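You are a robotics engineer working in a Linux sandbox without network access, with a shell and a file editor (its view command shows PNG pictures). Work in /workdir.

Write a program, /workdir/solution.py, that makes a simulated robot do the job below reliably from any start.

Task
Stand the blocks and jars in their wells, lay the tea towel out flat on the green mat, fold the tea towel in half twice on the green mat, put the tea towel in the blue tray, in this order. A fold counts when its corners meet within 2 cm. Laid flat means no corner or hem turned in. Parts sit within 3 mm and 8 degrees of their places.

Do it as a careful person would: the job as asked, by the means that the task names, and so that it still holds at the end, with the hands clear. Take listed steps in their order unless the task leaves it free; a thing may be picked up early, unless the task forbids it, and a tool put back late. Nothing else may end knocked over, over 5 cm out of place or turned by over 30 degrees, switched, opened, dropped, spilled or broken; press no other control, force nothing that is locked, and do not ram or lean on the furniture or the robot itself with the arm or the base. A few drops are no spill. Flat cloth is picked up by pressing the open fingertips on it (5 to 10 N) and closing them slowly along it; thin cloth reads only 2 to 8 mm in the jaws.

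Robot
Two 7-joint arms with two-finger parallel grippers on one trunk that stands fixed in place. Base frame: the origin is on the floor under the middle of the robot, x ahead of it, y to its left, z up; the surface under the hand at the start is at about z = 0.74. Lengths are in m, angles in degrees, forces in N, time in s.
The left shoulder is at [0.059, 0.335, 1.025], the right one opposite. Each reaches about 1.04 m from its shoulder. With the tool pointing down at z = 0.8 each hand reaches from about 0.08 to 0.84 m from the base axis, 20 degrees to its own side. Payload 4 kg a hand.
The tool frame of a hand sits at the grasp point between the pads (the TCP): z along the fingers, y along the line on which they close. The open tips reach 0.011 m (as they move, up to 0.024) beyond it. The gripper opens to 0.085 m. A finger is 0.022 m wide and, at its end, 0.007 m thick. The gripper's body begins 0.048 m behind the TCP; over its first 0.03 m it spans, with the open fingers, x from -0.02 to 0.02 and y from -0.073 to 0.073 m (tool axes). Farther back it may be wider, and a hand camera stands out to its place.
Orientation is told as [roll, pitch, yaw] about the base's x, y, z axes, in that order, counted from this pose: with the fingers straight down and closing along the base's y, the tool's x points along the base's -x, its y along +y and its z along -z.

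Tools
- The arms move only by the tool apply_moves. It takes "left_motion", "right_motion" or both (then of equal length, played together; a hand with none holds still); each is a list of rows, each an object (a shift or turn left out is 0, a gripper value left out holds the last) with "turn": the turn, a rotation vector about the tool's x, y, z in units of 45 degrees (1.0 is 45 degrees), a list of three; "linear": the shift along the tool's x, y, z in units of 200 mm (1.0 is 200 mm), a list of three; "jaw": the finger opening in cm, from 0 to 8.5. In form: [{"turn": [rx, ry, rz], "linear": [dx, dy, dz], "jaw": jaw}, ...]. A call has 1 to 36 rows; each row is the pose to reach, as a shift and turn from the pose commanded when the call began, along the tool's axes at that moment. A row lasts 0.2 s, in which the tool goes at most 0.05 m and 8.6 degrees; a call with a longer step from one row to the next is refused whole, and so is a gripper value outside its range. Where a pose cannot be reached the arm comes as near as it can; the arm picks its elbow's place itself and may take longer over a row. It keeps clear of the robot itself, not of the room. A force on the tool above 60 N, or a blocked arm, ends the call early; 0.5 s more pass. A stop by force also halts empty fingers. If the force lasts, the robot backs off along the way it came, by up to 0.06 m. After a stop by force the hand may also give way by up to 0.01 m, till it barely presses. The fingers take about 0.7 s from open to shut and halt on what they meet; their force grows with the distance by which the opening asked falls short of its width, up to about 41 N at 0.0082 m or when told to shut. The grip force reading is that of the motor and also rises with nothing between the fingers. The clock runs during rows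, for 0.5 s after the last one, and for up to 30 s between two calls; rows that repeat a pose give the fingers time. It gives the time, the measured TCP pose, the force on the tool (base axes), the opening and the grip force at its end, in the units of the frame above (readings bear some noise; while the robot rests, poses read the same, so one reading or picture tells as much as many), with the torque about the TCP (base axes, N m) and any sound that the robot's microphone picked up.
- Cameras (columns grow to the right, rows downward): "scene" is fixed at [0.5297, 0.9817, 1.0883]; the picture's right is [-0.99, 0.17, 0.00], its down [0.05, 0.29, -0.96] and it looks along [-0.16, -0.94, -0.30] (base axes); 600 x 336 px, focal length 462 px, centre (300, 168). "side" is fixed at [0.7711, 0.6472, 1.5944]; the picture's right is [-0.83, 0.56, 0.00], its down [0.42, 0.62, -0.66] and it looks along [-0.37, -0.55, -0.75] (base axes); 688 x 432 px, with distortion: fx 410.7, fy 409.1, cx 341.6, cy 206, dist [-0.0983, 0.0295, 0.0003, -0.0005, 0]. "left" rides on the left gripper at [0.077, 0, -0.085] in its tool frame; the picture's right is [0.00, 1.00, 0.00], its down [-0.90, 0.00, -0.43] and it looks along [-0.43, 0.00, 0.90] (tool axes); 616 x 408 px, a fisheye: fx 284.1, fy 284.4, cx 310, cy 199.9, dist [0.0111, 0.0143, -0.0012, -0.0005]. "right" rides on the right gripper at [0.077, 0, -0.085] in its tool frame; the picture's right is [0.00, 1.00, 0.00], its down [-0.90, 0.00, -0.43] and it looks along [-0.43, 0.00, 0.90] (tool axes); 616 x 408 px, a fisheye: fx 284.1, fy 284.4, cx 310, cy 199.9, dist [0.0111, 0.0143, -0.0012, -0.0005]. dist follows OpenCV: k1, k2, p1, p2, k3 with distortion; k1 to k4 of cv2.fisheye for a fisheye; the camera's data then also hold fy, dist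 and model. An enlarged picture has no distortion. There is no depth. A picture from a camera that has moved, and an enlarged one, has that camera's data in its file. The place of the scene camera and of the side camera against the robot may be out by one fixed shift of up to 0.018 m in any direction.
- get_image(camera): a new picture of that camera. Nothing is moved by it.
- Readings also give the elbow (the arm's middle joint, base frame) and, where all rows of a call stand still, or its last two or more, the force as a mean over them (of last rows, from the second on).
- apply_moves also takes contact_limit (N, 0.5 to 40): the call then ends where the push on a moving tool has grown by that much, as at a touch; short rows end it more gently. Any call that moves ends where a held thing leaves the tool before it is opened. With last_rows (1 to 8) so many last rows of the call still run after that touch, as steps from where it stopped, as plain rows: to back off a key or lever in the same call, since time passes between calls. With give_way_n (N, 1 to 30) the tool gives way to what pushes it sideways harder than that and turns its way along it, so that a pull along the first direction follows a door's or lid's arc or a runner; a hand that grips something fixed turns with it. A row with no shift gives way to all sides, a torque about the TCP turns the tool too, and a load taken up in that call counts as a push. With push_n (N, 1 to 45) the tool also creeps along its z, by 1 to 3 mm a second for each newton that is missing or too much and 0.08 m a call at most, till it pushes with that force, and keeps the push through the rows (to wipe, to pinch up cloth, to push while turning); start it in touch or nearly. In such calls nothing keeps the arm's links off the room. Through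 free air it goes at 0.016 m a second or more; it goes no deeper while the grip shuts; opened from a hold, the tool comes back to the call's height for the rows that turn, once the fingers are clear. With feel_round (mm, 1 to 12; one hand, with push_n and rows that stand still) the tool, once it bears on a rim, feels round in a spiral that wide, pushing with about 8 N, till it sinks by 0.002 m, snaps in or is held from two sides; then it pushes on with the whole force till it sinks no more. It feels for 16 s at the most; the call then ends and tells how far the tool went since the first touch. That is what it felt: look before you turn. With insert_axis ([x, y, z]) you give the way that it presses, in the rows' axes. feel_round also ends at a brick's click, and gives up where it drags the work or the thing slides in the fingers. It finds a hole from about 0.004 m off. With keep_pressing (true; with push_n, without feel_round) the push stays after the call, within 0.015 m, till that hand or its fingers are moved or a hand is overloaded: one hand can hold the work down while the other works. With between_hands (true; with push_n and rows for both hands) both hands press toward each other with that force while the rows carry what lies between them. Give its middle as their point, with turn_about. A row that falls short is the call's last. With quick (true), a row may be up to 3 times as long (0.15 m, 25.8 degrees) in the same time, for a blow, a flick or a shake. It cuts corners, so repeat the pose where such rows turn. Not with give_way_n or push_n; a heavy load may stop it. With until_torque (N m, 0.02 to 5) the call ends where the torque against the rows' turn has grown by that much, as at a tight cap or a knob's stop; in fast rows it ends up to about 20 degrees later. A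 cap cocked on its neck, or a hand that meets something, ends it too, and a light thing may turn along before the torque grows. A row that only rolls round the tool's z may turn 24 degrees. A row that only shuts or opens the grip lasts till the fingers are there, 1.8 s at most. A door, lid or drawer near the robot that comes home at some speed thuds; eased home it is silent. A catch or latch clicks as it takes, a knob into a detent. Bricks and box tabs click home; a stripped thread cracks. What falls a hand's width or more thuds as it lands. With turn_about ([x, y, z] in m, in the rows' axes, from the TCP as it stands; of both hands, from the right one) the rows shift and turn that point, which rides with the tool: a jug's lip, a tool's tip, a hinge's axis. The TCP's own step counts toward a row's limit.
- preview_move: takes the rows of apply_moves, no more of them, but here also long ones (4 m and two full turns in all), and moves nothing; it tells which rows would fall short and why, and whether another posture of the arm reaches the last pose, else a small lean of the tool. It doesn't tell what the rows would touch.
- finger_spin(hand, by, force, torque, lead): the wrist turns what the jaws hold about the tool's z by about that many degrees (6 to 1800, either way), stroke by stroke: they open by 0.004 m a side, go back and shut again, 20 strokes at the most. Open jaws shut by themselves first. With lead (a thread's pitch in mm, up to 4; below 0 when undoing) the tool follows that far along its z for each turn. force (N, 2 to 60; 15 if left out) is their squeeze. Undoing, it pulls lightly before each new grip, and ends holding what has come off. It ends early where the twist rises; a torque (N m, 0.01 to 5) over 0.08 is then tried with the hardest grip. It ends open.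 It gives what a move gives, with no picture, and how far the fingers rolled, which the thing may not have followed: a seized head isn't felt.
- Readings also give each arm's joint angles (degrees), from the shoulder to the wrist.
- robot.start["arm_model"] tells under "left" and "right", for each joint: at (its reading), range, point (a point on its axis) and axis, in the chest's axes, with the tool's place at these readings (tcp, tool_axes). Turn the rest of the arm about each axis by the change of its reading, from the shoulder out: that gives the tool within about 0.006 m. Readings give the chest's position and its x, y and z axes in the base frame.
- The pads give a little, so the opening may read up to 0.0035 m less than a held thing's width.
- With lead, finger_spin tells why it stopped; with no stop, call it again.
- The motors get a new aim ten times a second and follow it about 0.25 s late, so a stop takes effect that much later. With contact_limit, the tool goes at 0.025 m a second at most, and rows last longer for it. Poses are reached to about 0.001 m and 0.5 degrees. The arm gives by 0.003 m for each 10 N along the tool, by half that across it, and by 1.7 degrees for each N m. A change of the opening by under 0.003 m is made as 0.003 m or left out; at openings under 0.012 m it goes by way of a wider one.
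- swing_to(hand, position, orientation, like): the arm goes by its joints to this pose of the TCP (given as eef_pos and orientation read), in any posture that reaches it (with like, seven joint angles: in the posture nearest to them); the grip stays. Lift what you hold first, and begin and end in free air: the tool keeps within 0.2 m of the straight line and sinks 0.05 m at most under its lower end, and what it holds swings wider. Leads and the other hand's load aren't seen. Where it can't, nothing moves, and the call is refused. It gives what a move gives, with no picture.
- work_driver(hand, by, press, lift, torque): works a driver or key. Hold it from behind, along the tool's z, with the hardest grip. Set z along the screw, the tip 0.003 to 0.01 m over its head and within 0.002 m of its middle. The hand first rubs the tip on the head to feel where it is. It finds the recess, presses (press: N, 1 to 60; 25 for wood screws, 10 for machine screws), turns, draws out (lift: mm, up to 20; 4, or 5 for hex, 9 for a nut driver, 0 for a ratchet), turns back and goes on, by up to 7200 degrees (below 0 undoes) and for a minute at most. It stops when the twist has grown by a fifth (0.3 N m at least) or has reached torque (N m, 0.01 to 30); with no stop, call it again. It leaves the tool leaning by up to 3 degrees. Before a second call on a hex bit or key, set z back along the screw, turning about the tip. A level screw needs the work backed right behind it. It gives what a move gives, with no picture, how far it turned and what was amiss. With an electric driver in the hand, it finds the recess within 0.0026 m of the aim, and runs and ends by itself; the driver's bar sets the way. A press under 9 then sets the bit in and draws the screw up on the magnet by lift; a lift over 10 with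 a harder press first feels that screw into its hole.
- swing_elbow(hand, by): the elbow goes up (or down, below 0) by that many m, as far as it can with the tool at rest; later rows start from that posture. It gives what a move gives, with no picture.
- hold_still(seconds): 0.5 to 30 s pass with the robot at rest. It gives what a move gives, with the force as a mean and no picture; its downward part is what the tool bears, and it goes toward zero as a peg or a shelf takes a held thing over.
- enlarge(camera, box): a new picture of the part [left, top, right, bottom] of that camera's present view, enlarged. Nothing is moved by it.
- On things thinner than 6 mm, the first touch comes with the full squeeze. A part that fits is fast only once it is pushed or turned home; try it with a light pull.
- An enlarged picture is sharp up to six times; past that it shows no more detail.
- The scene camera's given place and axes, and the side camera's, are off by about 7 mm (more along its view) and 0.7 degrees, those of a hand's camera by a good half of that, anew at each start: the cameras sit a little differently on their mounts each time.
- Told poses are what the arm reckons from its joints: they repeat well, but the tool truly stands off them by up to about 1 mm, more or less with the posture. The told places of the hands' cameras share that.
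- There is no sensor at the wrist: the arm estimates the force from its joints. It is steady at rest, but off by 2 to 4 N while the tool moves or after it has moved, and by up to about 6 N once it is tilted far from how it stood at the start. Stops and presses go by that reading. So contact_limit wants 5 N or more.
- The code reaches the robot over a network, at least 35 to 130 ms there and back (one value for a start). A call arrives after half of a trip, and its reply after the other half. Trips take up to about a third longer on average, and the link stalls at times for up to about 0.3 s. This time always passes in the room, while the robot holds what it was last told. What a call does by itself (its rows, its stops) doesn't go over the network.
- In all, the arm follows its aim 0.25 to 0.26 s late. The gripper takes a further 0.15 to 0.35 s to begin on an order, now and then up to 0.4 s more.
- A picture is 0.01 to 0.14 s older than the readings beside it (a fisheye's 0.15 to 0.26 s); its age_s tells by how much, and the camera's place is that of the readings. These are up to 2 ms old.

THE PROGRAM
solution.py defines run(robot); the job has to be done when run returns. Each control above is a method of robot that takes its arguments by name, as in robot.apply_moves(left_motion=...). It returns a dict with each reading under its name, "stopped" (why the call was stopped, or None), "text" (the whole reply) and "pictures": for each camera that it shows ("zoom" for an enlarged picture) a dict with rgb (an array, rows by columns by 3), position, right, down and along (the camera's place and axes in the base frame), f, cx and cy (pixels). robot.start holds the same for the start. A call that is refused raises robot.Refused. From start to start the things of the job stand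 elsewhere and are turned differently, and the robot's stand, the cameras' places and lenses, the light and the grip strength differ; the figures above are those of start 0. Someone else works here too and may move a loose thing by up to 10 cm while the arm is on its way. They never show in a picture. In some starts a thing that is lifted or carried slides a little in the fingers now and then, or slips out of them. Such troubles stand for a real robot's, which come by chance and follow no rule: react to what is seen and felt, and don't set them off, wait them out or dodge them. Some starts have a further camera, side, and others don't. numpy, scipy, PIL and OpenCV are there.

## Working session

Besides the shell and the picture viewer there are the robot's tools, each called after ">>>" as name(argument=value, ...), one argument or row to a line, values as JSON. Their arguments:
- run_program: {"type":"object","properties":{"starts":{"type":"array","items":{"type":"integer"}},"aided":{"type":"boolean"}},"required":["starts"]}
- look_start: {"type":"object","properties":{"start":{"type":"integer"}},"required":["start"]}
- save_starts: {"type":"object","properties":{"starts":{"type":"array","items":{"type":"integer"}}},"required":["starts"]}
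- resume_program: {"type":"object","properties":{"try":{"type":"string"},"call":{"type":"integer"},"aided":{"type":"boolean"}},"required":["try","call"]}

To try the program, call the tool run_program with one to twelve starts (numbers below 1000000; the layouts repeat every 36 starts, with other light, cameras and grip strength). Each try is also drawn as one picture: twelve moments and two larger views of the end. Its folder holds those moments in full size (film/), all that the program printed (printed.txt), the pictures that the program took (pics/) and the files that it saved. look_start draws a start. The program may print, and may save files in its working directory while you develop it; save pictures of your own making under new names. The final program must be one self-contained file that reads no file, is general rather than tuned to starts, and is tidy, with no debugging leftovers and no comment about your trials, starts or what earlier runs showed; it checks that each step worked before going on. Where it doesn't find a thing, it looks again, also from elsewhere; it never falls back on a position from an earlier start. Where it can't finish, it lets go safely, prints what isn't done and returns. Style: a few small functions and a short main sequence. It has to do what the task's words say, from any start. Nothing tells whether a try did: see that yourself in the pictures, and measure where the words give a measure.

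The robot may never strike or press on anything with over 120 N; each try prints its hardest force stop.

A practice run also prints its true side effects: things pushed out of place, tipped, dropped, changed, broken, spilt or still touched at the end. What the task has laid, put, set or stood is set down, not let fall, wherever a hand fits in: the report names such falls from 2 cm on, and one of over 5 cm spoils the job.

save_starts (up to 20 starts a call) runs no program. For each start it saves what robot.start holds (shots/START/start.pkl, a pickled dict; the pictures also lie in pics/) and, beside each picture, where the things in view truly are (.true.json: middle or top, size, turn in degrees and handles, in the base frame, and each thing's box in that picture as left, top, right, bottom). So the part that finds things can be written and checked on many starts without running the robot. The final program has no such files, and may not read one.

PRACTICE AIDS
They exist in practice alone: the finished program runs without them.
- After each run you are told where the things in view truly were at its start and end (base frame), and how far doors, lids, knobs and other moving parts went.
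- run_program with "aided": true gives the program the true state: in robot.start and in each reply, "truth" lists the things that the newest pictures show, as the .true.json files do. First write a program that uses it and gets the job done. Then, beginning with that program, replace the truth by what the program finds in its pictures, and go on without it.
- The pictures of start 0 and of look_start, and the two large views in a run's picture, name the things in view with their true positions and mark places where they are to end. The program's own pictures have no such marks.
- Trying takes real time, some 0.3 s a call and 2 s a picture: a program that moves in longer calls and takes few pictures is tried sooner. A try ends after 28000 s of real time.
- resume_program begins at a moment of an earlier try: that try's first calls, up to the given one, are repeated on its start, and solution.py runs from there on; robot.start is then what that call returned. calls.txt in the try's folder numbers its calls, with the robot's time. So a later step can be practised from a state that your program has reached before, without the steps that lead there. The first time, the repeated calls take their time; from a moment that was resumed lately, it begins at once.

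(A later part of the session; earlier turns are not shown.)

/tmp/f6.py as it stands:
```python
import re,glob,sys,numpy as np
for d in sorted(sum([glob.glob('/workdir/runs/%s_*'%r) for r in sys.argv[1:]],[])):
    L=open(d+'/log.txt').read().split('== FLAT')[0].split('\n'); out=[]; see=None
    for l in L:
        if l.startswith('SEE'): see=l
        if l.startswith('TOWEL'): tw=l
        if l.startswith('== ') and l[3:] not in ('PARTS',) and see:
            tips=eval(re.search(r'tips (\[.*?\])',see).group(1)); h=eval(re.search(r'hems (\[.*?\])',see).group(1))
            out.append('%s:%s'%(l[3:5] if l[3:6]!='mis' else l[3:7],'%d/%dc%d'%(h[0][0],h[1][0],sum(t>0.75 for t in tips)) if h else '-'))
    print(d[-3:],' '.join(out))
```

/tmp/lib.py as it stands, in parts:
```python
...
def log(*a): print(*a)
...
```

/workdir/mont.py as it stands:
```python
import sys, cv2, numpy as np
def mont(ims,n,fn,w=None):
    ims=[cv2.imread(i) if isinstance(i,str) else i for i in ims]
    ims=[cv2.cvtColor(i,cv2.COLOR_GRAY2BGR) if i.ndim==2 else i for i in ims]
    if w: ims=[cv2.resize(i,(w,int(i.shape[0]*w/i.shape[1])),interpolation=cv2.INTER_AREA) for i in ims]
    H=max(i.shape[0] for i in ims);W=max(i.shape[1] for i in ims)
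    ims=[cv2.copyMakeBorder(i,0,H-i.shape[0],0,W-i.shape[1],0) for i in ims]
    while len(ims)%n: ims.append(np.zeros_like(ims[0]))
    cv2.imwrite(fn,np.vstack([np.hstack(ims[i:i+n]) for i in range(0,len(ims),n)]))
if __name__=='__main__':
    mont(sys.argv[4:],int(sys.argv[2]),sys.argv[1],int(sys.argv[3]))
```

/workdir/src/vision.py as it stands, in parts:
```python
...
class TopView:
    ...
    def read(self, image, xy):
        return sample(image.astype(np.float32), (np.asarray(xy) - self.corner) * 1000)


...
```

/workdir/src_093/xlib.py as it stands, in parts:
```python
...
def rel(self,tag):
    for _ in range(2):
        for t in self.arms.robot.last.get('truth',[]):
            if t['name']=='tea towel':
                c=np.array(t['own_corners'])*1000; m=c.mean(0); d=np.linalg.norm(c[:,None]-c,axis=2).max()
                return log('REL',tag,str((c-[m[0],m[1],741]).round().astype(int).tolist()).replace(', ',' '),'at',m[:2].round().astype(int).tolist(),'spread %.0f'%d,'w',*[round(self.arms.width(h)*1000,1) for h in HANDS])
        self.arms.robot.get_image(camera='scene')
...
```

View /workdir/v/m.png

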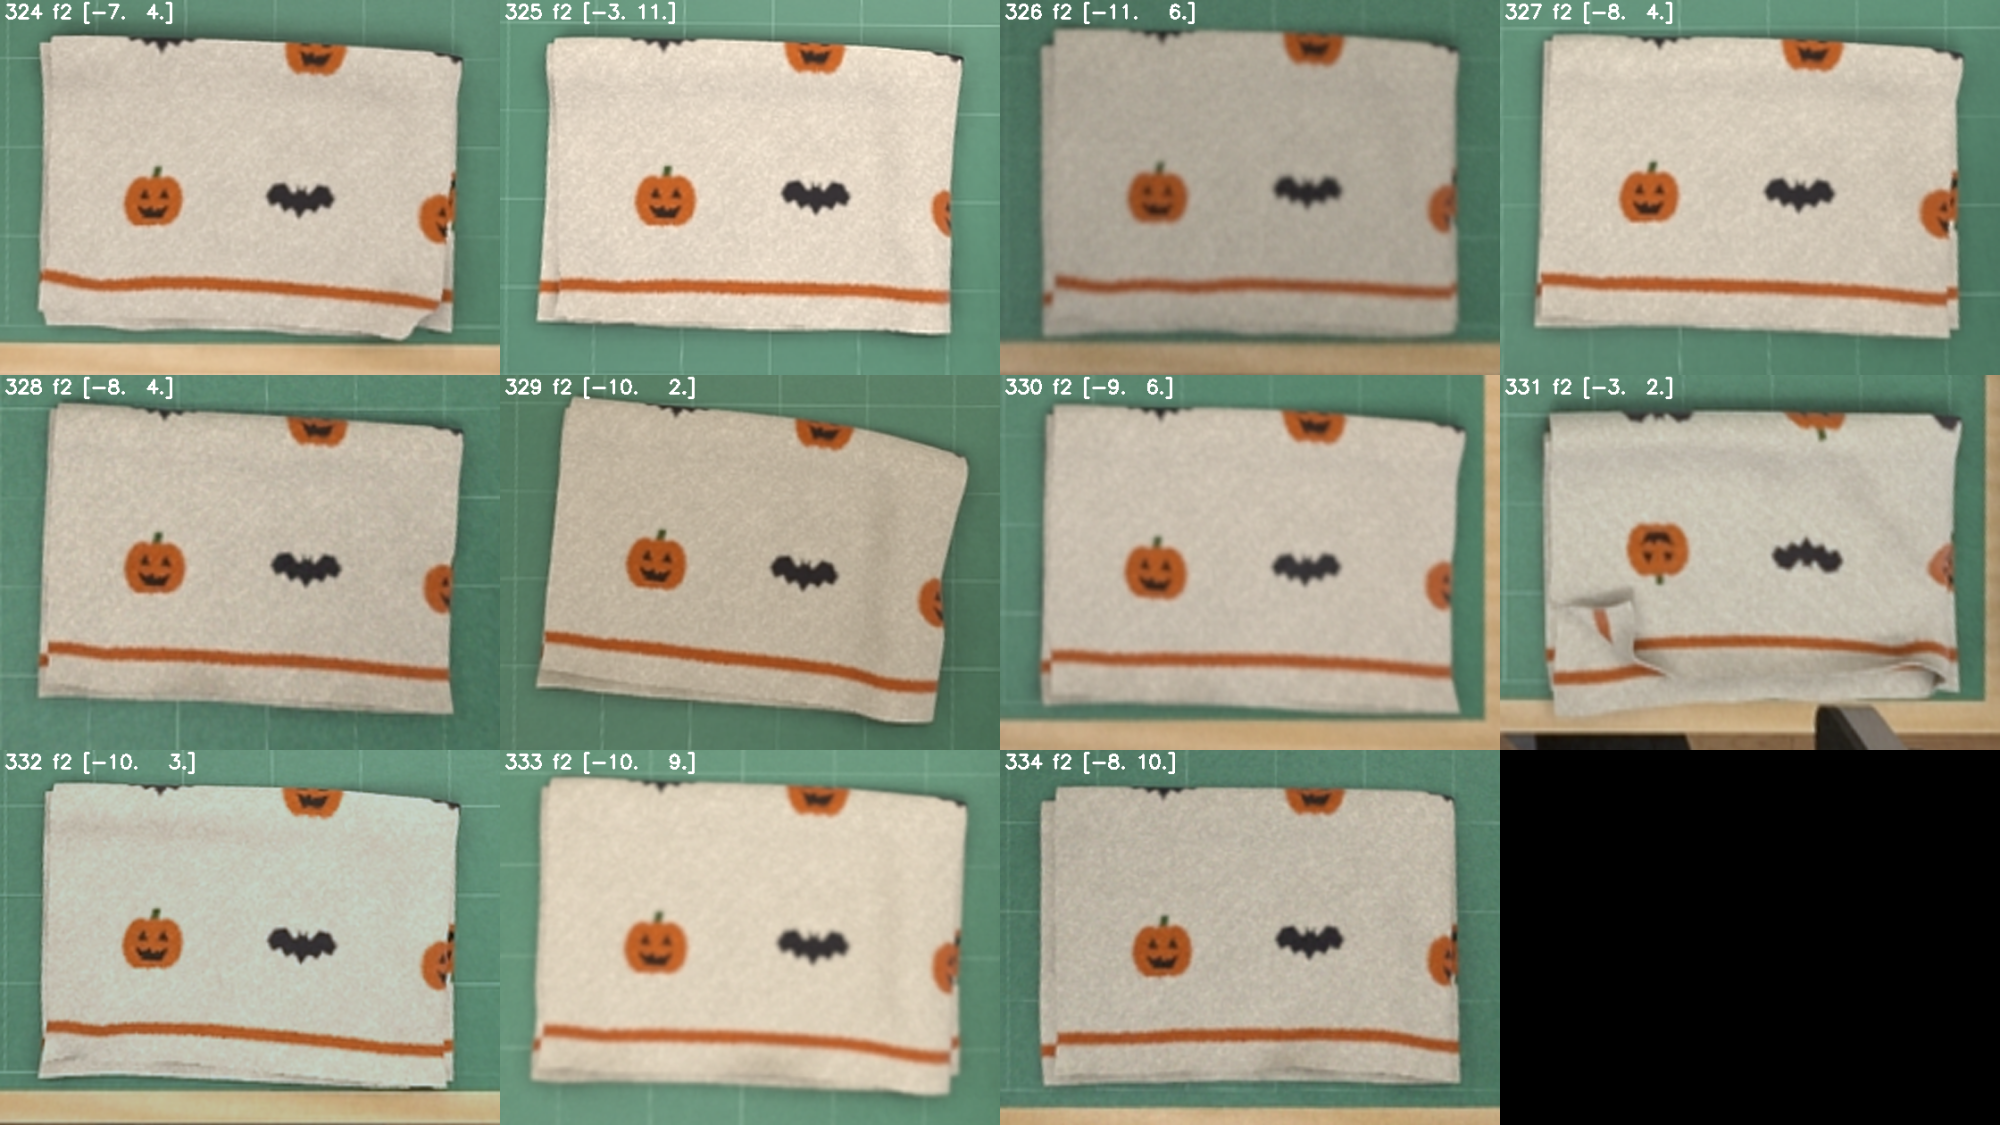

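View /workdir/v/m2.png

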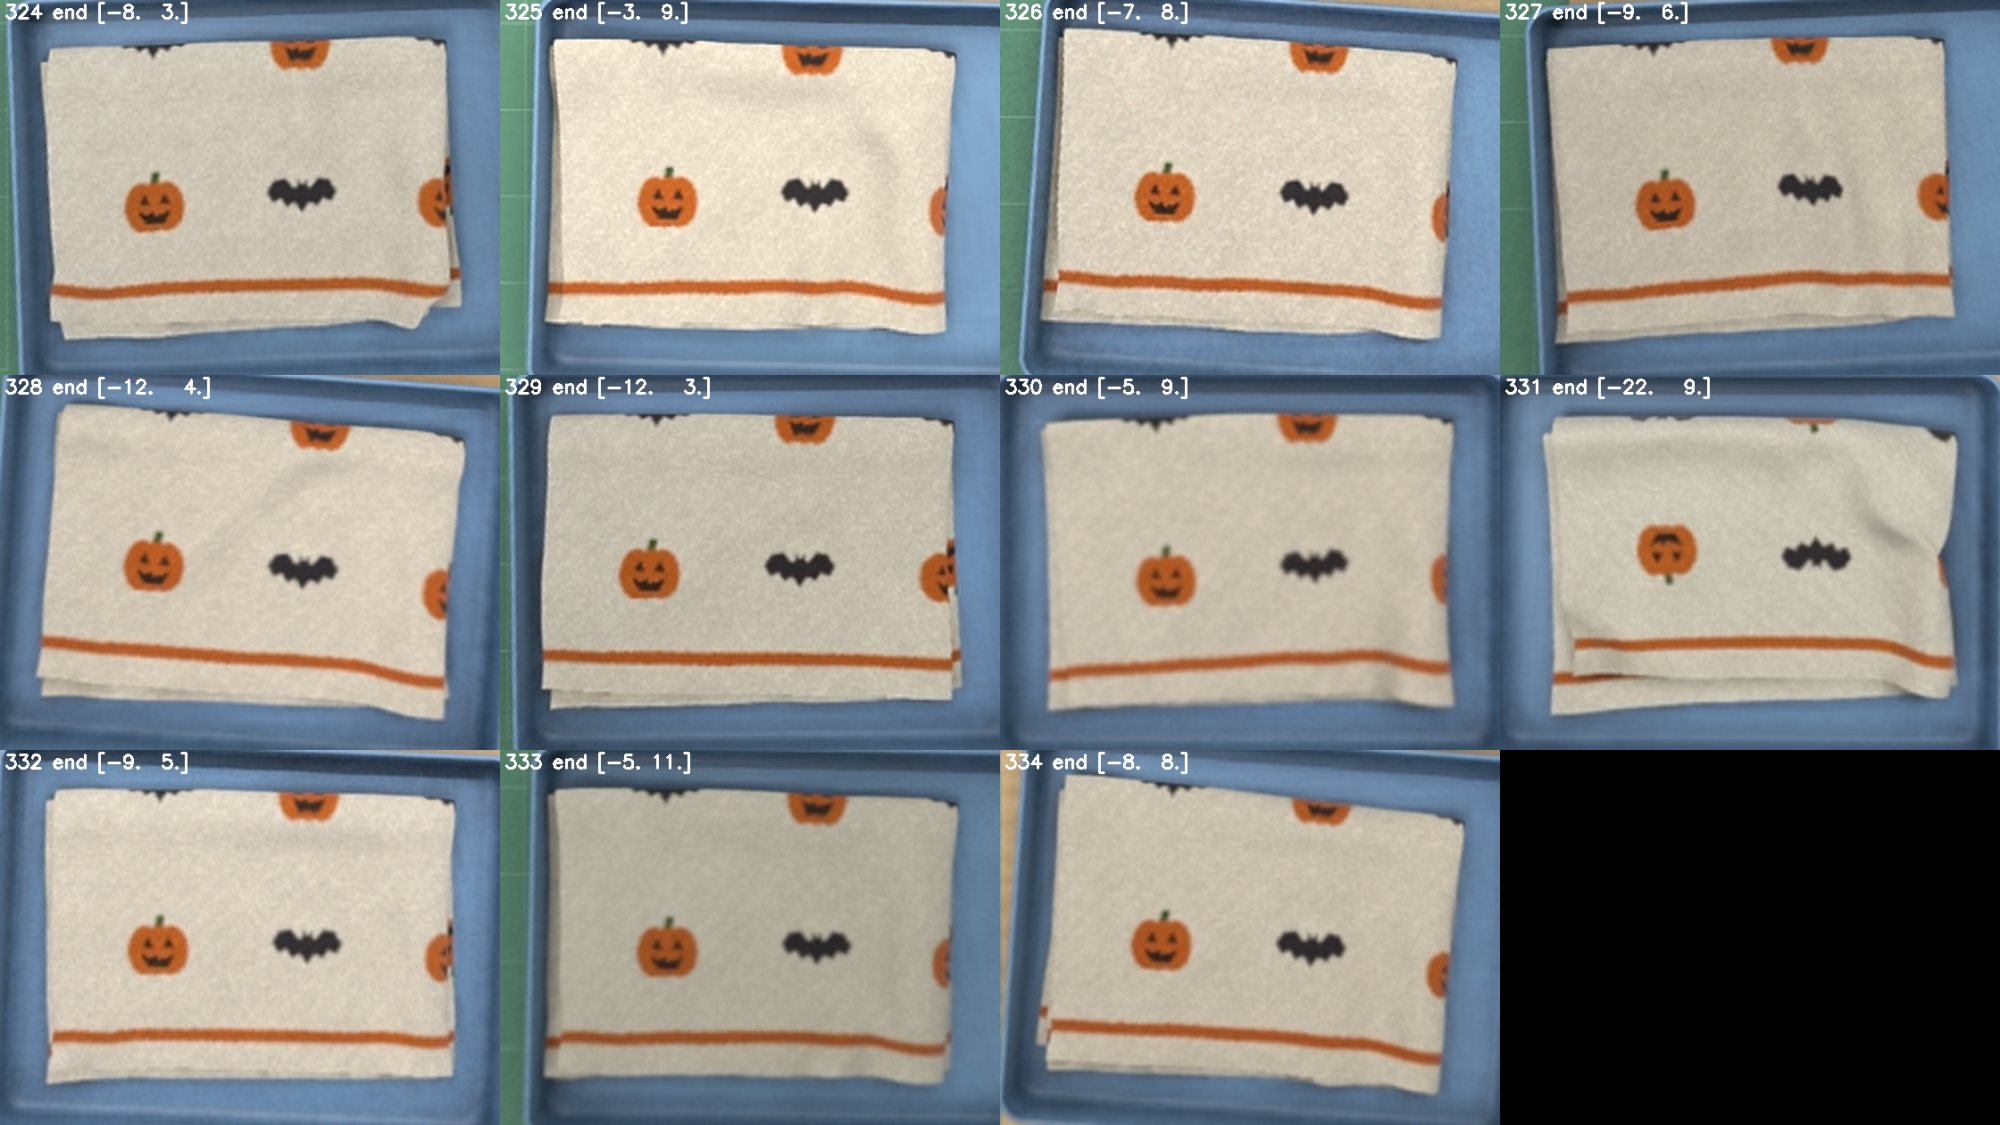

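```bash
cd /workdir; grep -n "def dbg_rel" -A12 src/xlib.py; python3 - <<'E'
import glob,re
for f in sorted(glob.glob('runs/0[78]*_start*/log.txt')):
    L=open(f).read()
    if '== FLAT' not in L: continue
    a,b=L.split('== FLAT',1); sh=re.findall(r'^shear (\S+)',a,re.M)
    if '== FOLD1' not in b: continue
    b=b.split('== FOLD1',1)[1].split('== FLAT')[0]
    gap=re.findall(r'^gap (.*)',b,re.M); rel=re.findall(r'^REL.*checked.*',b,re.M)
    t=re.findall(r'^TOWEL (\[\[.*?\]\])',a,re.M)
    face=''
    if t:
        import numpy as np
        c=np.array(eval(t[-1].replace(' ',',')))[:,:2]; u=c[1]-c[0]; v=c[3]-c[0]; face='A' if u[0]*v[1]-u[1]*v[0]>0 else 'B'
    if sh: print(f[5:17],face,sh[-1][:5],gap[:1] and [round(x) for x in eval(gap[0])],[r[3:90] for r in rel[-1:]])
E
```

```text
93:def dbg_rel(w,tag):
94-    if 'truth' in w.arms.robot.start: rel(w,tag)
95-def dbg_tray(top,ev,tray,shift):
96-    im=np.clip(top.rgb,0,255).astype(np.uint8)[...,::-1].copy(); e=cv2.cvtColor(np.uint8(127+100*ev),cv2.COLOR_GRAY2BGR)
97-    for I in (im,e):
98-        cv2.polylines(I,[np.int32([(tray.place(a*TRAY_SIZE[0]/2,b*TRAY_SIZE[1]/2)+shift-top.corner)*1000 for a,b in ((1,1),(1,-1),(-1,-1),(-1,1))])],True,(255,0,255),1)
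99-    log('tray shift',shift*1000); cv2.imwrite('y%d.jpg'%len([f for f in os.listdir('.') if f[0]=='y']),np.hstack([I.transpose(1,0,2)[::-1,::-1] for I in (im,e)]))
100-def dbg_1(w,tag):
101-    if 'truth' not in w.arms.robot.start: return
102-    if tag=='hang': w.arms.rest(0.5)
103-    P=[w.arms.pose(h).pos for h in HANDS]
104-    for _ in range(2):
105-        T=[t for t in w.arms.robot.last.get('truth',[]) if t['name']=='tea towel']
083_start224 A -3.05 [5, 7] [' checked [[4 2 10] [-2 4 10] [-5 -2 2] [2 -3 0]] at [369, 93] spread 13 w 85.2 52.8']
083_start226 A -9.64 [8, 22] [' checked [[12 -9 5] [-9 4 7] [-8 2 2] [4 3 0]] at [391, 95] spread 25 w 85.2 53.1']
083_start229 A -5.91 [4, 11] [' checked [[5 1 12] [-2 3 12] [0 -2 3] [-3 -3 0]] at [332, 107] spread 15 w 85.3 53.6']
083_start238 A -7.95 [9, 20] [' checked [[9 -1 6] [-5 2 19] [2 5 5] [-7 -7 0]] at [448, 100] spread 21 w 85.1 52.4']
083_start242 A -6.91 [6, 10] [' checked [[2 -6 13] [-2 3 16] [-2 1 1] [2 1 0]] at [392, 175] spread 17 w 85.1 53.1']
083_start245 A -8.40 [5, 13] [' checked [[7 -2 6] [-8 1 3] [-4 2 1] [4 -1 0]] at [395, 96] spread 16 w 85.2 53.6']
083_start247 A -3.18 [7, 10] [' checked [[4 1 14] [-2 4 14] [-2 -2 3] [0 -4 1]] at [322, 96] spread 16 w 85.1 53.6']
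084_start248 A -10.9 [7, 3] [' checked [[120 -52 3] [-44 14 4] [-44 21 3] [-34 16 0]] at [368, 157] spread 180 w 85.1']
084_start249 A -11.9 [4, 8] [' checked [[6 3 12] [-6 2 3] [-4 1 2] [2 -5 0]] at [328, 98] spread 15 w 85.2 53.2']
084_start251 A -11.0 [3, 6] [' checked [[0 -1 5] [-6 3 2] [0 0 1] [7 -3 0]] at [266, 112] spread 14 w 85.1 53.6']
084_start252 A -3.82 [3, 9] [' checked [[6 1 11] [-3 3 1] [-4 0 2] [0 -3 0]] at [334, 96] spread 14 w 84.9 52.9']
084_start253 A -5.36 [6, 9] [' checked [[4 -2 10] [-2 4 8] [-4 -2 1] [2 0 0]] at [258, 180] spread 12 w 85.0 53.4']
084_start254 A -6.28 [7, 15] [' checked [[2 6 11] [-8 10 16] [-8 0 0] [14 -16 2]] at [382, 92] spread 37 w 85.3 52.8']
084_start255 A -9.09 [4, 7] [' checked [[6 3 8] [-4 4 4] [-3 -3 2] [2 -4 0]] at [272, 99] spread 12 w 84.7 53.2']
084_start258 A -4.55 [6, 13] [' checked [[8 0 11] [-3 3 9] [-3 1 3] [-2 -4 1]] at [339, 98] spread 15 w 85.1 54.0']
084_start259 A -7.91 [4, 11] [' checked [[4 2 10] [-5 2 13] [-3 0 7] [4 -5 2]] at [327, 95] spread 16 w 85.0 53.4']
085_start248 A -4.66 [4, 13] [' checked [[6 2 10] [-4 0 4] [-2 4 4] [0 -6 1]] at [334, 180] spread 13 w 85.1 53.6']
085_start253 A -6.08 [4, 11] [' checked [[9 6 6] [-2 3 4] [-5 -5 1] [-1 -3 0]] at [264, 179] spread 18 w 85.0 53.4']
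085_start261 A -12.2 [4, 12] [' checked [[6 0 9] [-2 4 17] [-7 0 3] [3 -4 0]] at [272, 175] spread 19 w 84.9 53.3']
085_start264 A -15.9 [4, 9] [' checked [[4 0 12] [-7 2 3] [-3 0 2] [5 -2 0]] at [315, 98] spread 14 w 85.3 53.6']
085_start271 A -1.46 [5, 10] [' checked [[5 4 9] [-1 3 11] [-3 -1 4] [-2 -6 1]] at [330, 99] spread 15 w 85.3 53.3']
085_start274 A -6.98 [2, 10] [' checked [[4 1 9] [-4 0 11] [-2 0 4] [2 -2 0]] at [434, 97] spread 12 w 85.1 53.3']
085_start279 A -9.24 [4, 10] [' checked [[2 4 9] [-10 7 2] [-8 2 0] [14 -14 0]] at [320, 120] spread 32 w 85.2 54.1']
086_start226 A -8.35 [7, 10] [' checked [[0 1 13] [-10 6 7] [-6 5 5] [16 -13 0]] at [387, 92] spread 33 w 85.2 52.8']
086_start242 A -7.62 [10, 11] [' checked [[5 -1 10] [-2 6 13] [-2 4 3] [-1 -10 0]] at [381, 171] spread 21 w 85.1 53.1']
086_start245 A -7.55 [2, 9] [' checked [[6 3 11] [-7 0 4] [-1 2 3] [3 -4 0]] at [386, 96] spread 15 w 85.2 53.2']
086_start248 A -8.64 [3, 12] [' checked [[4 2 12] [-7 0 7] [-2 1 5] [4 -4 2]] at [335, 179] spread 13 w 85.1 53.2']
086_start249 A -4.81 [5, 11] [' checked [[6 -1 13] [-2 3 12] [-4 1 2] [0 -2 0]] at [340, 99] spread 16 w 85.2 53.6']
086_start251 A -12.8 [3, 10] [' checked [[4 0 7] [-7 0 2] [-3 0 2] [5 0 0]] at [269, 114] spread 12 w 84.7 52.8']
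086_start253 A -11.0 [3, 13] [' checked [[6 0 8] [-5 0 13] [-5 2 2] [4 -2 0]] at [271, 182] spread 16 w 85.0 53.4']
086_start259 A -7.03 [4, 12] [' checked [[5 1 8] [-5 3 14] [-3 1 3] [2 -5 1]] at [339, 97] spread 17 w 85.0 53.0']
086_start264 A -12.5 [4, 7] [' checked [[5 0 6] [-7 1 2] [-4 1 1] [5 -3 0]] at [317, 96] spread 13 w 84.8 53.6']
087_start226 A -7.02 [3, 13] [' checked [[4 2 12] [-6 2 12] [-2 0 2] [2 -4 0]] at [386, 97] spread 16 w 85.2 53.7']
087_start245 A -9.21 [11, 12] [' checked [[10 -1 14] [-3 -4 18] [-2 7 1] [-4 -3 0]] at [387, 99] spread 20 w 85.2 53.6']
087_start248 A -6.58 [10, 10] [' checked [[2 -2 8] [-6 0 10] [-1 5 4] [5 -3 1]] at [330, 174] spread 15 w 85.1 53.6']
087_start249 A -4.78 [12, 13] [' checked [[3 -5 7] [-12 -4 0] [7 10 0] [3 -1 1]] at [332, 98] spread 24 w 85.2 53.2']
087_start251 A -9.67 [0, 7] [' checked [[8 1 6] [-4 3 2] [-5 -1 1] [2 -2 0]] at [266, 111] spread 14 w 84.7 53.2']
087_start259 A -9.94 [5, 4] [' checked [[-4 -1 5] [-6 3 4] [2 2 1] [8 -3 0]] at [332, 95] spread 17 w 85.0 53.0']
087_start264 A -11.7 [3, 8] [' checked [[4 1 11] [-6 2 2] [-4 -1 2] [5 -3 0]] at [314, 97] spread 13 w 84.8 53.1']
087_start279 A -4.68 [3, 7] [' checked [[4 1 9] [-5 1 4] [-1 0 2] [2 -2 0]] at [316, 125] spread 10 w 85.2 53.6']
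```

```bash
cd /workdir; for f in $(grep -l "== FLAT" runs/0[678]*_start*/log.txt); do python3 - $f <<'E'
import sys,re
L=open(sys.argv[1]).read(); b=L.split('== FLAT',1)[1]
if re.search(r'^== (pull|lay|relay|slide|mishap)',b,re.M):
    out=[]; area=''
    for l in b.split('\n'):
        if l.startswith('SEE'): area=l.split()[3]+re.search(r'hems (\[.*\])',l).group(1).replace(' ','').replace('[]','')
        elif l.startswith('== '): out.append(l[3:]+':'+area)
        elif l.startswith('TROUBLE'): out.append('!'+l[8:45])
    print(sys.argv[1][5:17],' '.join(out)[:900],'\n')
E
done
```

```text
073_start146 !the corners of a fold do not meet !the towel does not hang out mishap:0.15 pull:0.56 pull:0.58 lay:0.93 lay:0.93[(45,399),(12,436)] lay:0.93[(46,409),(34,415)] pull:0.54 lay:0.93[(31,449),(34,422)] lay:0.92[(35,420),(35,421)] lay:0.94[(29,447),(38,417)] pull:0.55 lay:0.96[(9,451),(53,407)] lay:0.96[(10,450),(44,414)] lay:0.94[(30,421),(44,412)] pull:0.54 lay:0.95[(13,454),(50,407)] !the towel does not lie flat 

073_start157 FOLD1:0.51 !the corners of a fold do not meet pull:0.23 pull:0.51 pull:0.37 pull:0.55 pull:0.45 pull:0.57 None:0.99[(4,453),(8,451)] FLAT:0.99[(4,453),(8,451)] FOLD1:0.52 !the corners of a fold do not meet 

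073_start173 !the corners of a fold do not meet pull:0.57 pull:0.50 lay:0.58 lay:0.79 !the arm did not arrive (stopped in ro mishap:0.98[(3,451),(45,425)] pull:0.52 pull:0.31 pull:0.59 lay:0.97[(8,454),(32,431)] slide:0.98[(16,429),(3,450)] None:0.99[(8,449),(4,449)] FLAT:0.99[(8,449),(4,449)] !the corners of a fold do not meet 

073_start184 FOLD1:0.52 !the corners of a fold do not meet !the towel does not hang out mishap:0.08 !the towel does not hang out mishap:0.12 pull:0.38 pull:0.50 lay:0.63 slide:0.97[(4,442),(19,430)] slide:0.99[(3,453),(10,440)] slide:1.00[(4,456),(9,442)] None:1.00[(3,452),(7,454)] FLAT:1.00[(3,452),(7,454)] FOLD1:0.51 !the corners of a fold do not meet 

073_start202 FOLD1:0.52 !the arm did not arrive (fell short) pull:0.71 slide:0.97[(15,438),(7,440)] slide:0.98[(5,451),(7,442)] None:1.00[(5,447),(6,454)] FLAT:1.00[(5,447),(6,454)] !the corners of a fold do not meet 

073_start206 FOLD1:0.52 FOLD2:0.26 !the towel does not lie folded in the  pull:0.24 pull:0.54 slide:0.97[(7,442),(19,428)] slide:0.99[(3,446),(17,438)] wipe:0.99[(3,445),(17,437)] slide:0.99[(3,446),(18,435)] lay:0.99[(3,446),(17,437)] lay:0.83 slide:0.95[(30,435),(30,443)] slide:0.96[(26,443),(26,446)] wipe:0.98[(19,443),(19,450)] slide:1.00[(15,449),(9,447)] lay:1.01[(13,444),(8,448)] pull:0.63 pull:0.58 pull:0.30 !the towel does not lie flat 

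073_start210 FOLD1:0.52 FOLD2:0.27 !the towel does not lie folded in the  !the arm did not arrive (stopped in ro mishap:0.27 !the left hand has no cloth mishap:0.30 pull:0.46 lay:0.52 lay:0.84 lay:0.86 !the arm did not arrive (stopped in ro mishap:0.36 !the arm did not arrive (stopped in ro mishap:0.26 !the arm did not arrive (stopped in ro mishap:0.35 pull:0.43 !the arm did not arrive (fell short) mishap:0.41 !the arm did not arrive (stopped in ro mishap:0.41 !the arm did not arrive (stopped in ro mishap:0.38 !the towel does not hang out mishap:0.09 !the arm did not arrive (stopped in ro mishap:0.36 !the arm did not arrive (stopped in ro mishap:0.35 !the towel does not lie flat 
```

```bash
cd /workdir; rm v/seq/3*; python3 seq.py runs/094_start328 "[0.403,0.02]" >/tmp/a.txt & python3 seq.py runs/094_start326 "[0.553,0.02]" > /tmp/b.txt; wait; cat /tmp/a.txt; cat /tmp/b.txt; python3 mont.py v/m.png 6 333 $(ls v/seq/328_*.png | sed -n '4,33p')  $(ls v/seq/326_*.png | sed -n '4,15p')
```

```text
312 [] area 0.23  0 
325 [] area 0.28  1 cut
347 [] area 0.53  2 
349 [] area 0.52  2 
363 [] area 0.30  1 
381 [] area 0.59  2 
401 [(38, 426), (11, 443)] area 0.95 shear 12.1 3 
422 [(39, 427), (10, 451)] area 0.97 shear 1.4 3 
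433 [(38, 430), (10, 452)] area 0.98 shear 7.9 3 
448 [(37, 433), (8, 449)] area 0.98 shear 6.3 3 
459 [(40, 424), (17, 441)] area 0.96 shear 8.1 2 
461 [(41, 423), (17, 440)] area 0.96 shear 7.8 2 
473 [] area 0.75  1 
475 [] area 0.75  2 
493 [] area 0.72  2 
495 [] area 0.72  2 
508 [] area 0.34  0 
525 [] area 0.61  2 
543 [(27, 447), (10, 445)] area 0.97 shear 11.9 3 
565 [(29, 432), (12, 444)] area 0.98 shear 6.2 3 
577 [(29, 427), (12, 442)] area 0.97 shear 7.3 3 
597 [] area 0.84  1 
599 [] area 0.84  1 
611 [] area 0.84  2 
632 [(51, 395), (8, 454)] area 0.84 shear -11.3 3 
654 [(3, 450), (14, 446)] area 1.00 shear -1.5 4 
668 [(4, 455), (11, 447)] area 1.00 shear -1.5 4 
682 [(4, 451), (8, 453)] area 1.00 shear -5.4 4 
703 [] area 0.52  2 
740 [] area 0.51  2 
777 [] area 0.51  2 
814 [] area 0.26  0 
818 [] area 0.15  0 cut
838 [] area 0.08  0 
840 [] area 0.08  1 
851 [] area 0.15  0 
861 [] area 0.18  0 
245 [] area 0.06  1 cut
248 [] area 0.24  0 
261 [] area 0.46  1 cut
283 [] area 0.58  2 
305 [(82, 400), (41, 410)] area 0.80 shear -23.6 2 
328 [(55, 412), (9, 448)] area 0.98 shear -6.8 3 
339 [(53, 410), (12, 442)] area 0.96 shear 1.6 3 
341 [(51, 411), (10, 443)] area 0.96 shear 1.0 3 
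362 [(43, 433), (2, 460)] area 0.86 shear 19.9 2 
365 [(43, 430), (2, 462)] area 0.86 shear 19.9 2 
386 [(7, 453), (3, 453)] area 1.00 shear 6.3 4 
407 [(49, 431), (6, 454)] area 0.87 shear -7.9 3 
409 [(50, 425), (7, 454)] area 0.86 shear -14.9 3 
430 [(1, 454), (6, 453)] area 1.01 shear -4.7 4 
444 [(1, 458), (5, 452)] area 1.02 shear -3.0 4 
464 [] area 0.53  2 
495 [] area 0.27  0 
499 [] area 0.19  0 cut
516 [] area 0.06  2 
518 [] area 0.06  1 
528 [] area 0.19  1 
```

View /workdir/v/m.png

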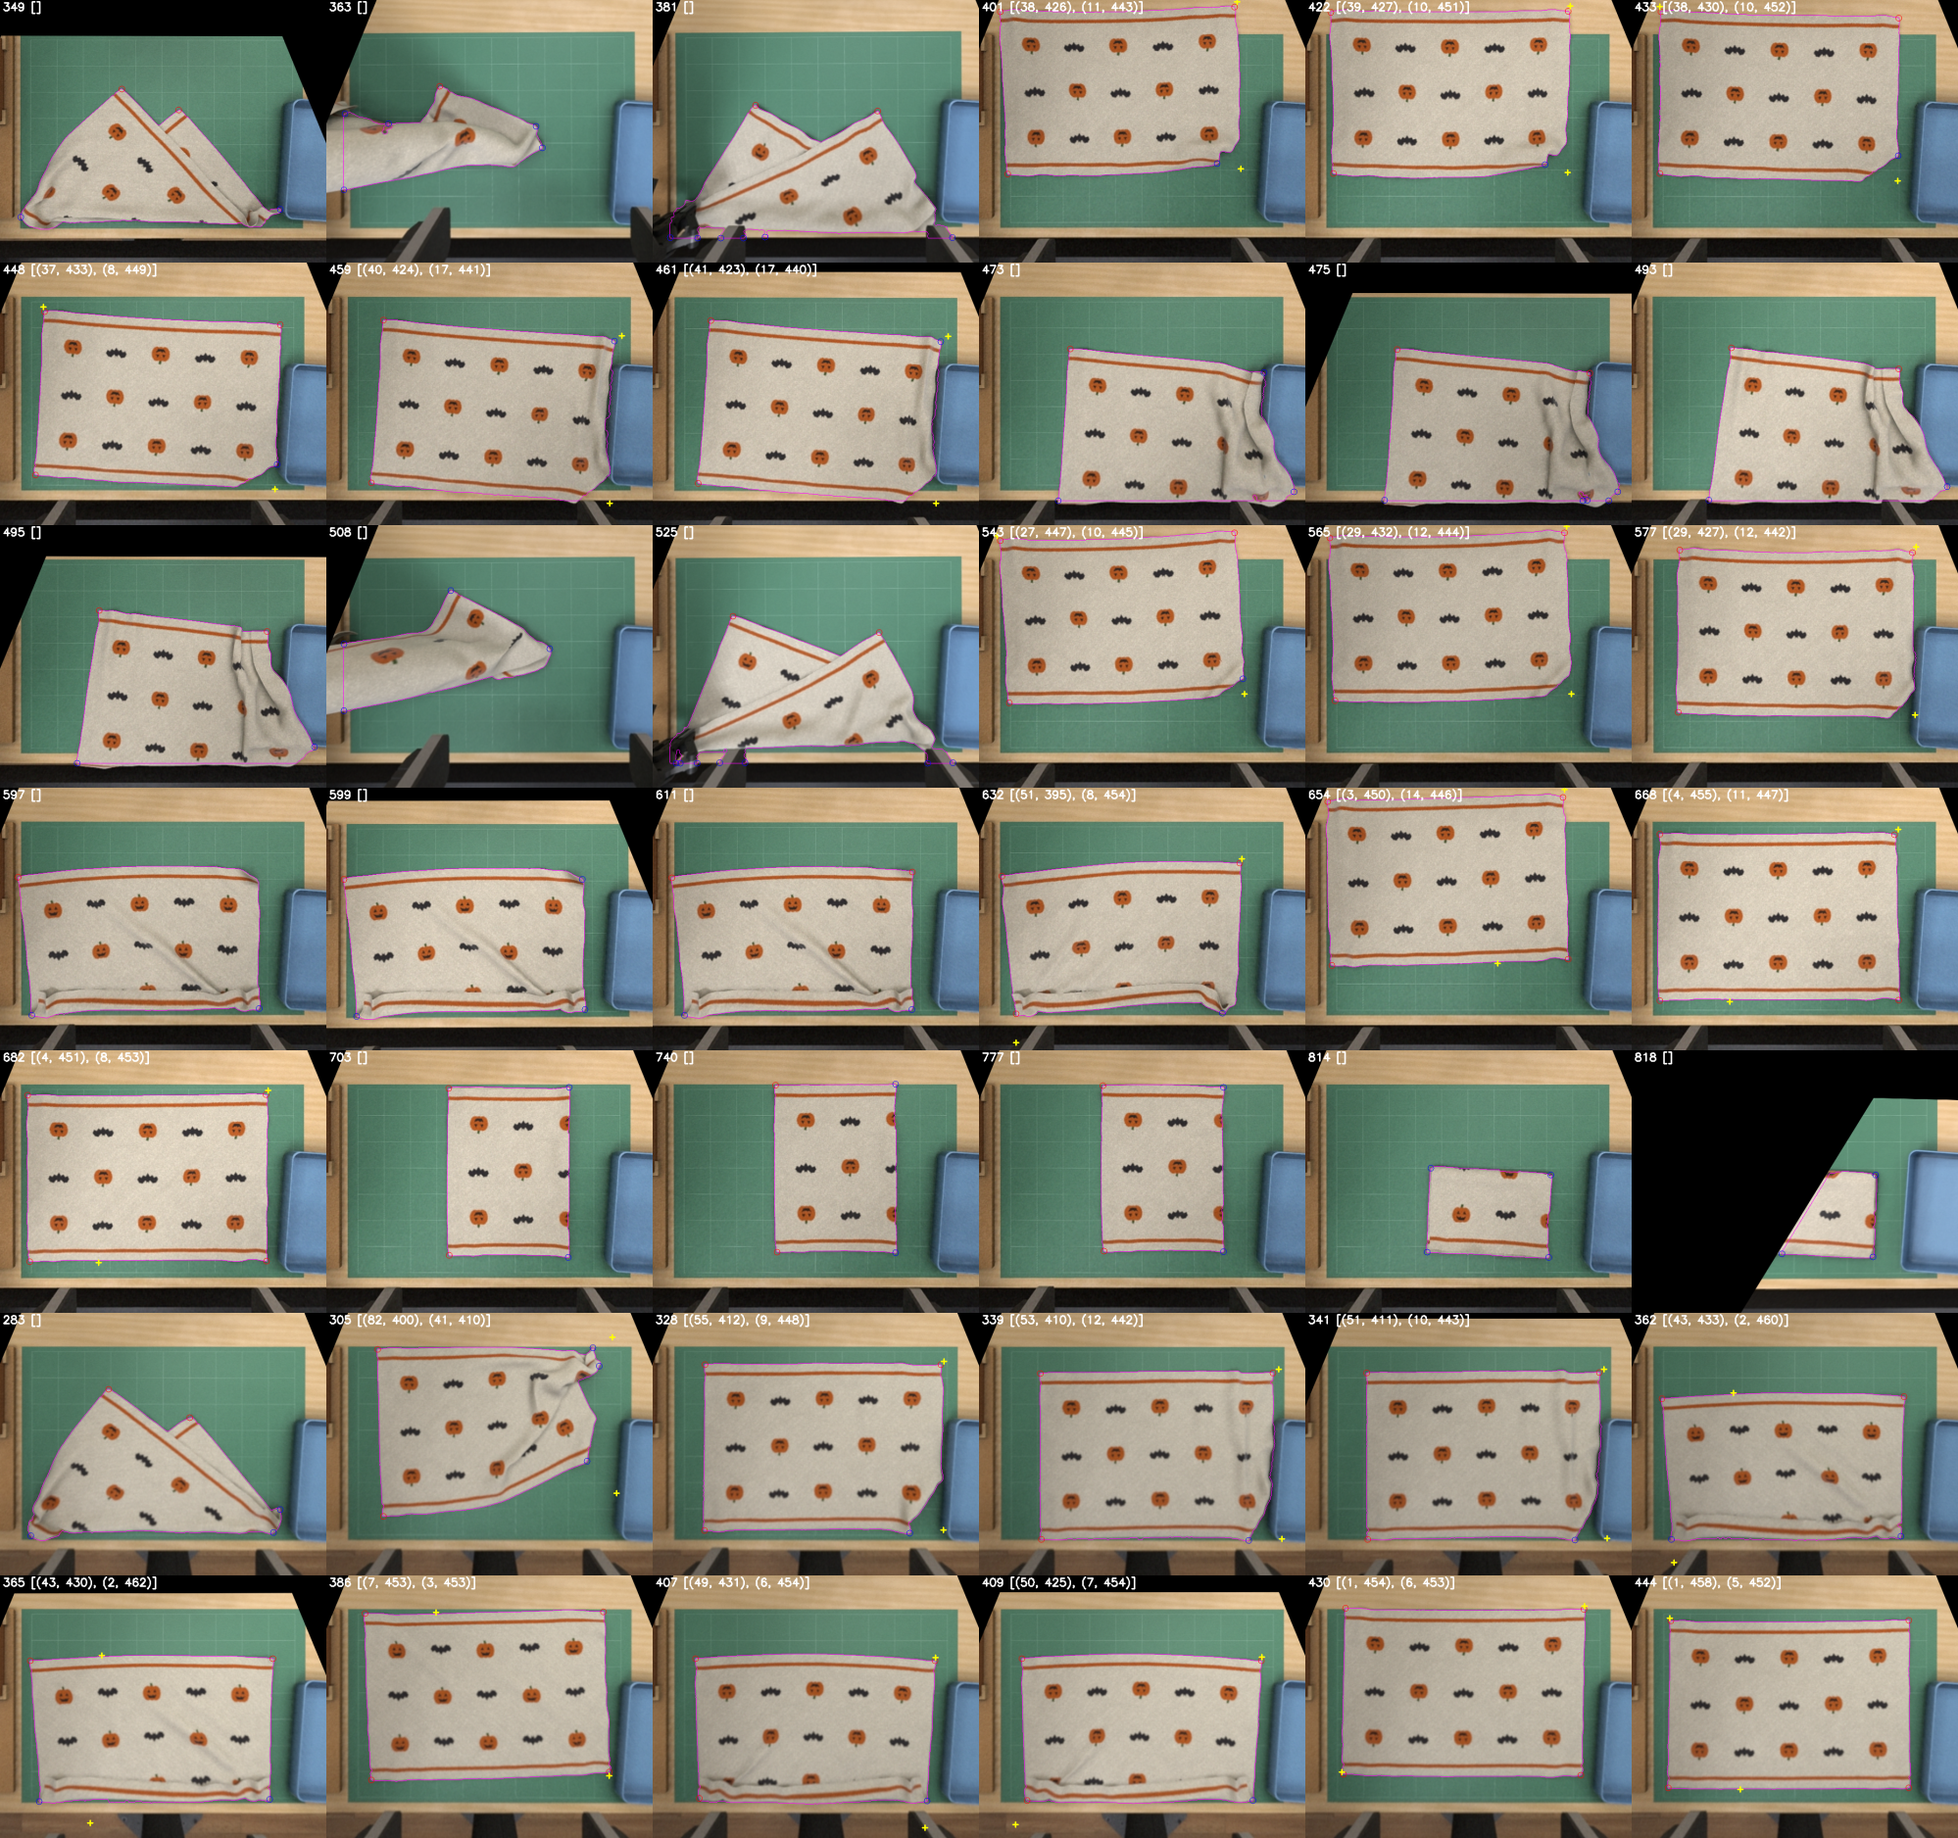

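```bash
cd /workdir; for r in 083 084 085 086; do python3 /tmp/f6.py $r | grep "wi:\|miss\|tu:"; done
```

```text
218 pu:- pu:- la:- wi:39/12c2 sl:22/12c2 sl:18/12c2 sl:16/8c3 la:16/8c3 la:- sl:9/10c3 sl:7/11c3 tu:8/9c4 wi:3/54c3 sl:3/45c3
224 pu:- la:16/40c2 wi:18/31c2 sl:19/30c2 sl:5/29c2 wi:4/29c2 sl:4/30c2 sl:4/29c2 la:4/29c2 wi:10/50c4 sl:11/54c3 la:5/52c3 la:- No:3/9c4
230 pu:- la:- mish:48/105c2 pu:- sl:30/19c2 la:30/19c2 wi:34/30c2 sl:34/31c2 la:34/32c2 la:- wi:53/24c4 sl:31/25c3 sl:29/25c3 sl:28/25c4
236 mish:- pu:- pu:- sl:2/11c4 sl:2/10c4 tu:1/8c4 la:8/57c2 wi:33/8c3 sl:35/6c3 la:35/7c3 la:- No:3/8c4
237 pu:- la:- sl:24/25c2 sl:22/15c3 wi:21/14c3 sl:20/13c3 wi:20/13c3 sl:20/13c3 la:20/13c3 la:- la:- pu:- mish:- pu:-
247 pu:- la:34/9c2 wi:37/29c3 sl:38/29c3 la:34/29c2 la:- tu:8/3c4 la:- sl:2/12c4 sl:1/7c4 No:1/6c4
250 pu:44/35c1 re:34/41c2 wi:36/42c2 sl:33/37c2 miss:34/37c2 wi:36/39c2 sl:35/36c2 miss:36/37c2 tu:- la:29/25c3 sl:27/25c3 sl:27/24c3 re:35/28c3 wi:-
252 pu:- la:30/5c3 re:9/3c4 sl:9/3c4 tu:52/8c3 re:2/8c4 sl:1/7c4
263 pu:40/31c2 re:39/42c2 miss:40/46c2 tu:- la:61/44c2 re:64/44c2 wi:39/43c4 sl:31/29c4 wi:29/29c3 sl:29/30c3 sl:28/30c3
269 pu:- pu:- pu:- la:76/70c2 re:- la:58/37c2 re:47/34c3 wi:31/38c3 sl:27/6c4
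271 pu:- pu:2/12c4 sl:1/9c4 sl:1/8c4 tu:6/58c2 re:22/3c2 sl:17/3c3 sl:8/3c4 tu:45/9c3 re:1/11c4 sl:1/9c4
275 pu:3/17c4 sl:2/23c3 sl:2/22c3 re:10/22c3 sl:16/22c2 sl:14/19c2 miss:13/23c2 tu:8/67c2 re:32/2c3 miss:13/2c4 tu:71/11c2
280 mish:- pu:- pu:- pu:33/13c3 mish:- pu:- pu:9/9c3 sl:1/9c4 tu:11/62c2 re:25/3c3 sl:20/3c3
282 mish:- pu:39/10c3 re:23/7c2 sl:21/7c3 sl:22/6c3 miss:21/7c3 tu:54/20c1 wi:55/4c2 re:8/3c4 sl:6/2c4 tu:58/7c2
255 pu:12/10c3 sl:12/7c3 sl:12/7c3 re:12/8c3 sl:12/6c3 sl:12/6c3 miss:12/7c3
261 pu:- pu:31/29c2 re:11/36c3 miss:26/29c3 mish:- mish:- pu:-
274 pu:- la:51/55c2 re:71/36c3 re:41/19c3 wi:37/16c3 sl:34/16c3 miss:35/16c3
```

```bash
cd /workdir; cd runs/094_start335/pics; python3 /workdir/mont.py /workdir/v/m.png 3 640 451_zoom.png 471_zoom.png 473_zoom.png 483_zoom.png 492_zoom.png 644_zoom.png; cd ..; sed -n '415,455p' calls.txt | awk '{printf "%s:%s:%s ",$1,$2,substr($4,1,5)}'
```

```text
415:937.7:apply 416:939.1:apply 417:940.3:apply 418:943.8:swing 419:944.9:apply 420:948.0:swing 421:949.3:apply 422:949.5:enlar 423:950.8:swing 424:950.9:enlar 425:954.7:swing 426:956.2:apply 427:957.3:apply 428:958.5:apply 429:963.3:apply 430:964.4:apply 431:965.4:apply 432:969.0:swing 433:969.1:enlar 434:973.3:swing 435:975.0:apply 436:976.0:apply 437:977.0:apply 438:982.6:apply 439:984.4:apply 440:985.4:apply 441:989.6:swing 442:989.7:enlar 443:993.6:swing 444:997.6:swing 445:998.7:apply 446:999.7:apply 447:1000.7:apply 448:1003.5:apply 449:1004.6:hold_ 450:1006.0:apply 451:1010.3:apply 452:1011.9:hold_ 453:1016.6:apply 454:1019.8:swing 455:1019.9:enlar 
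```

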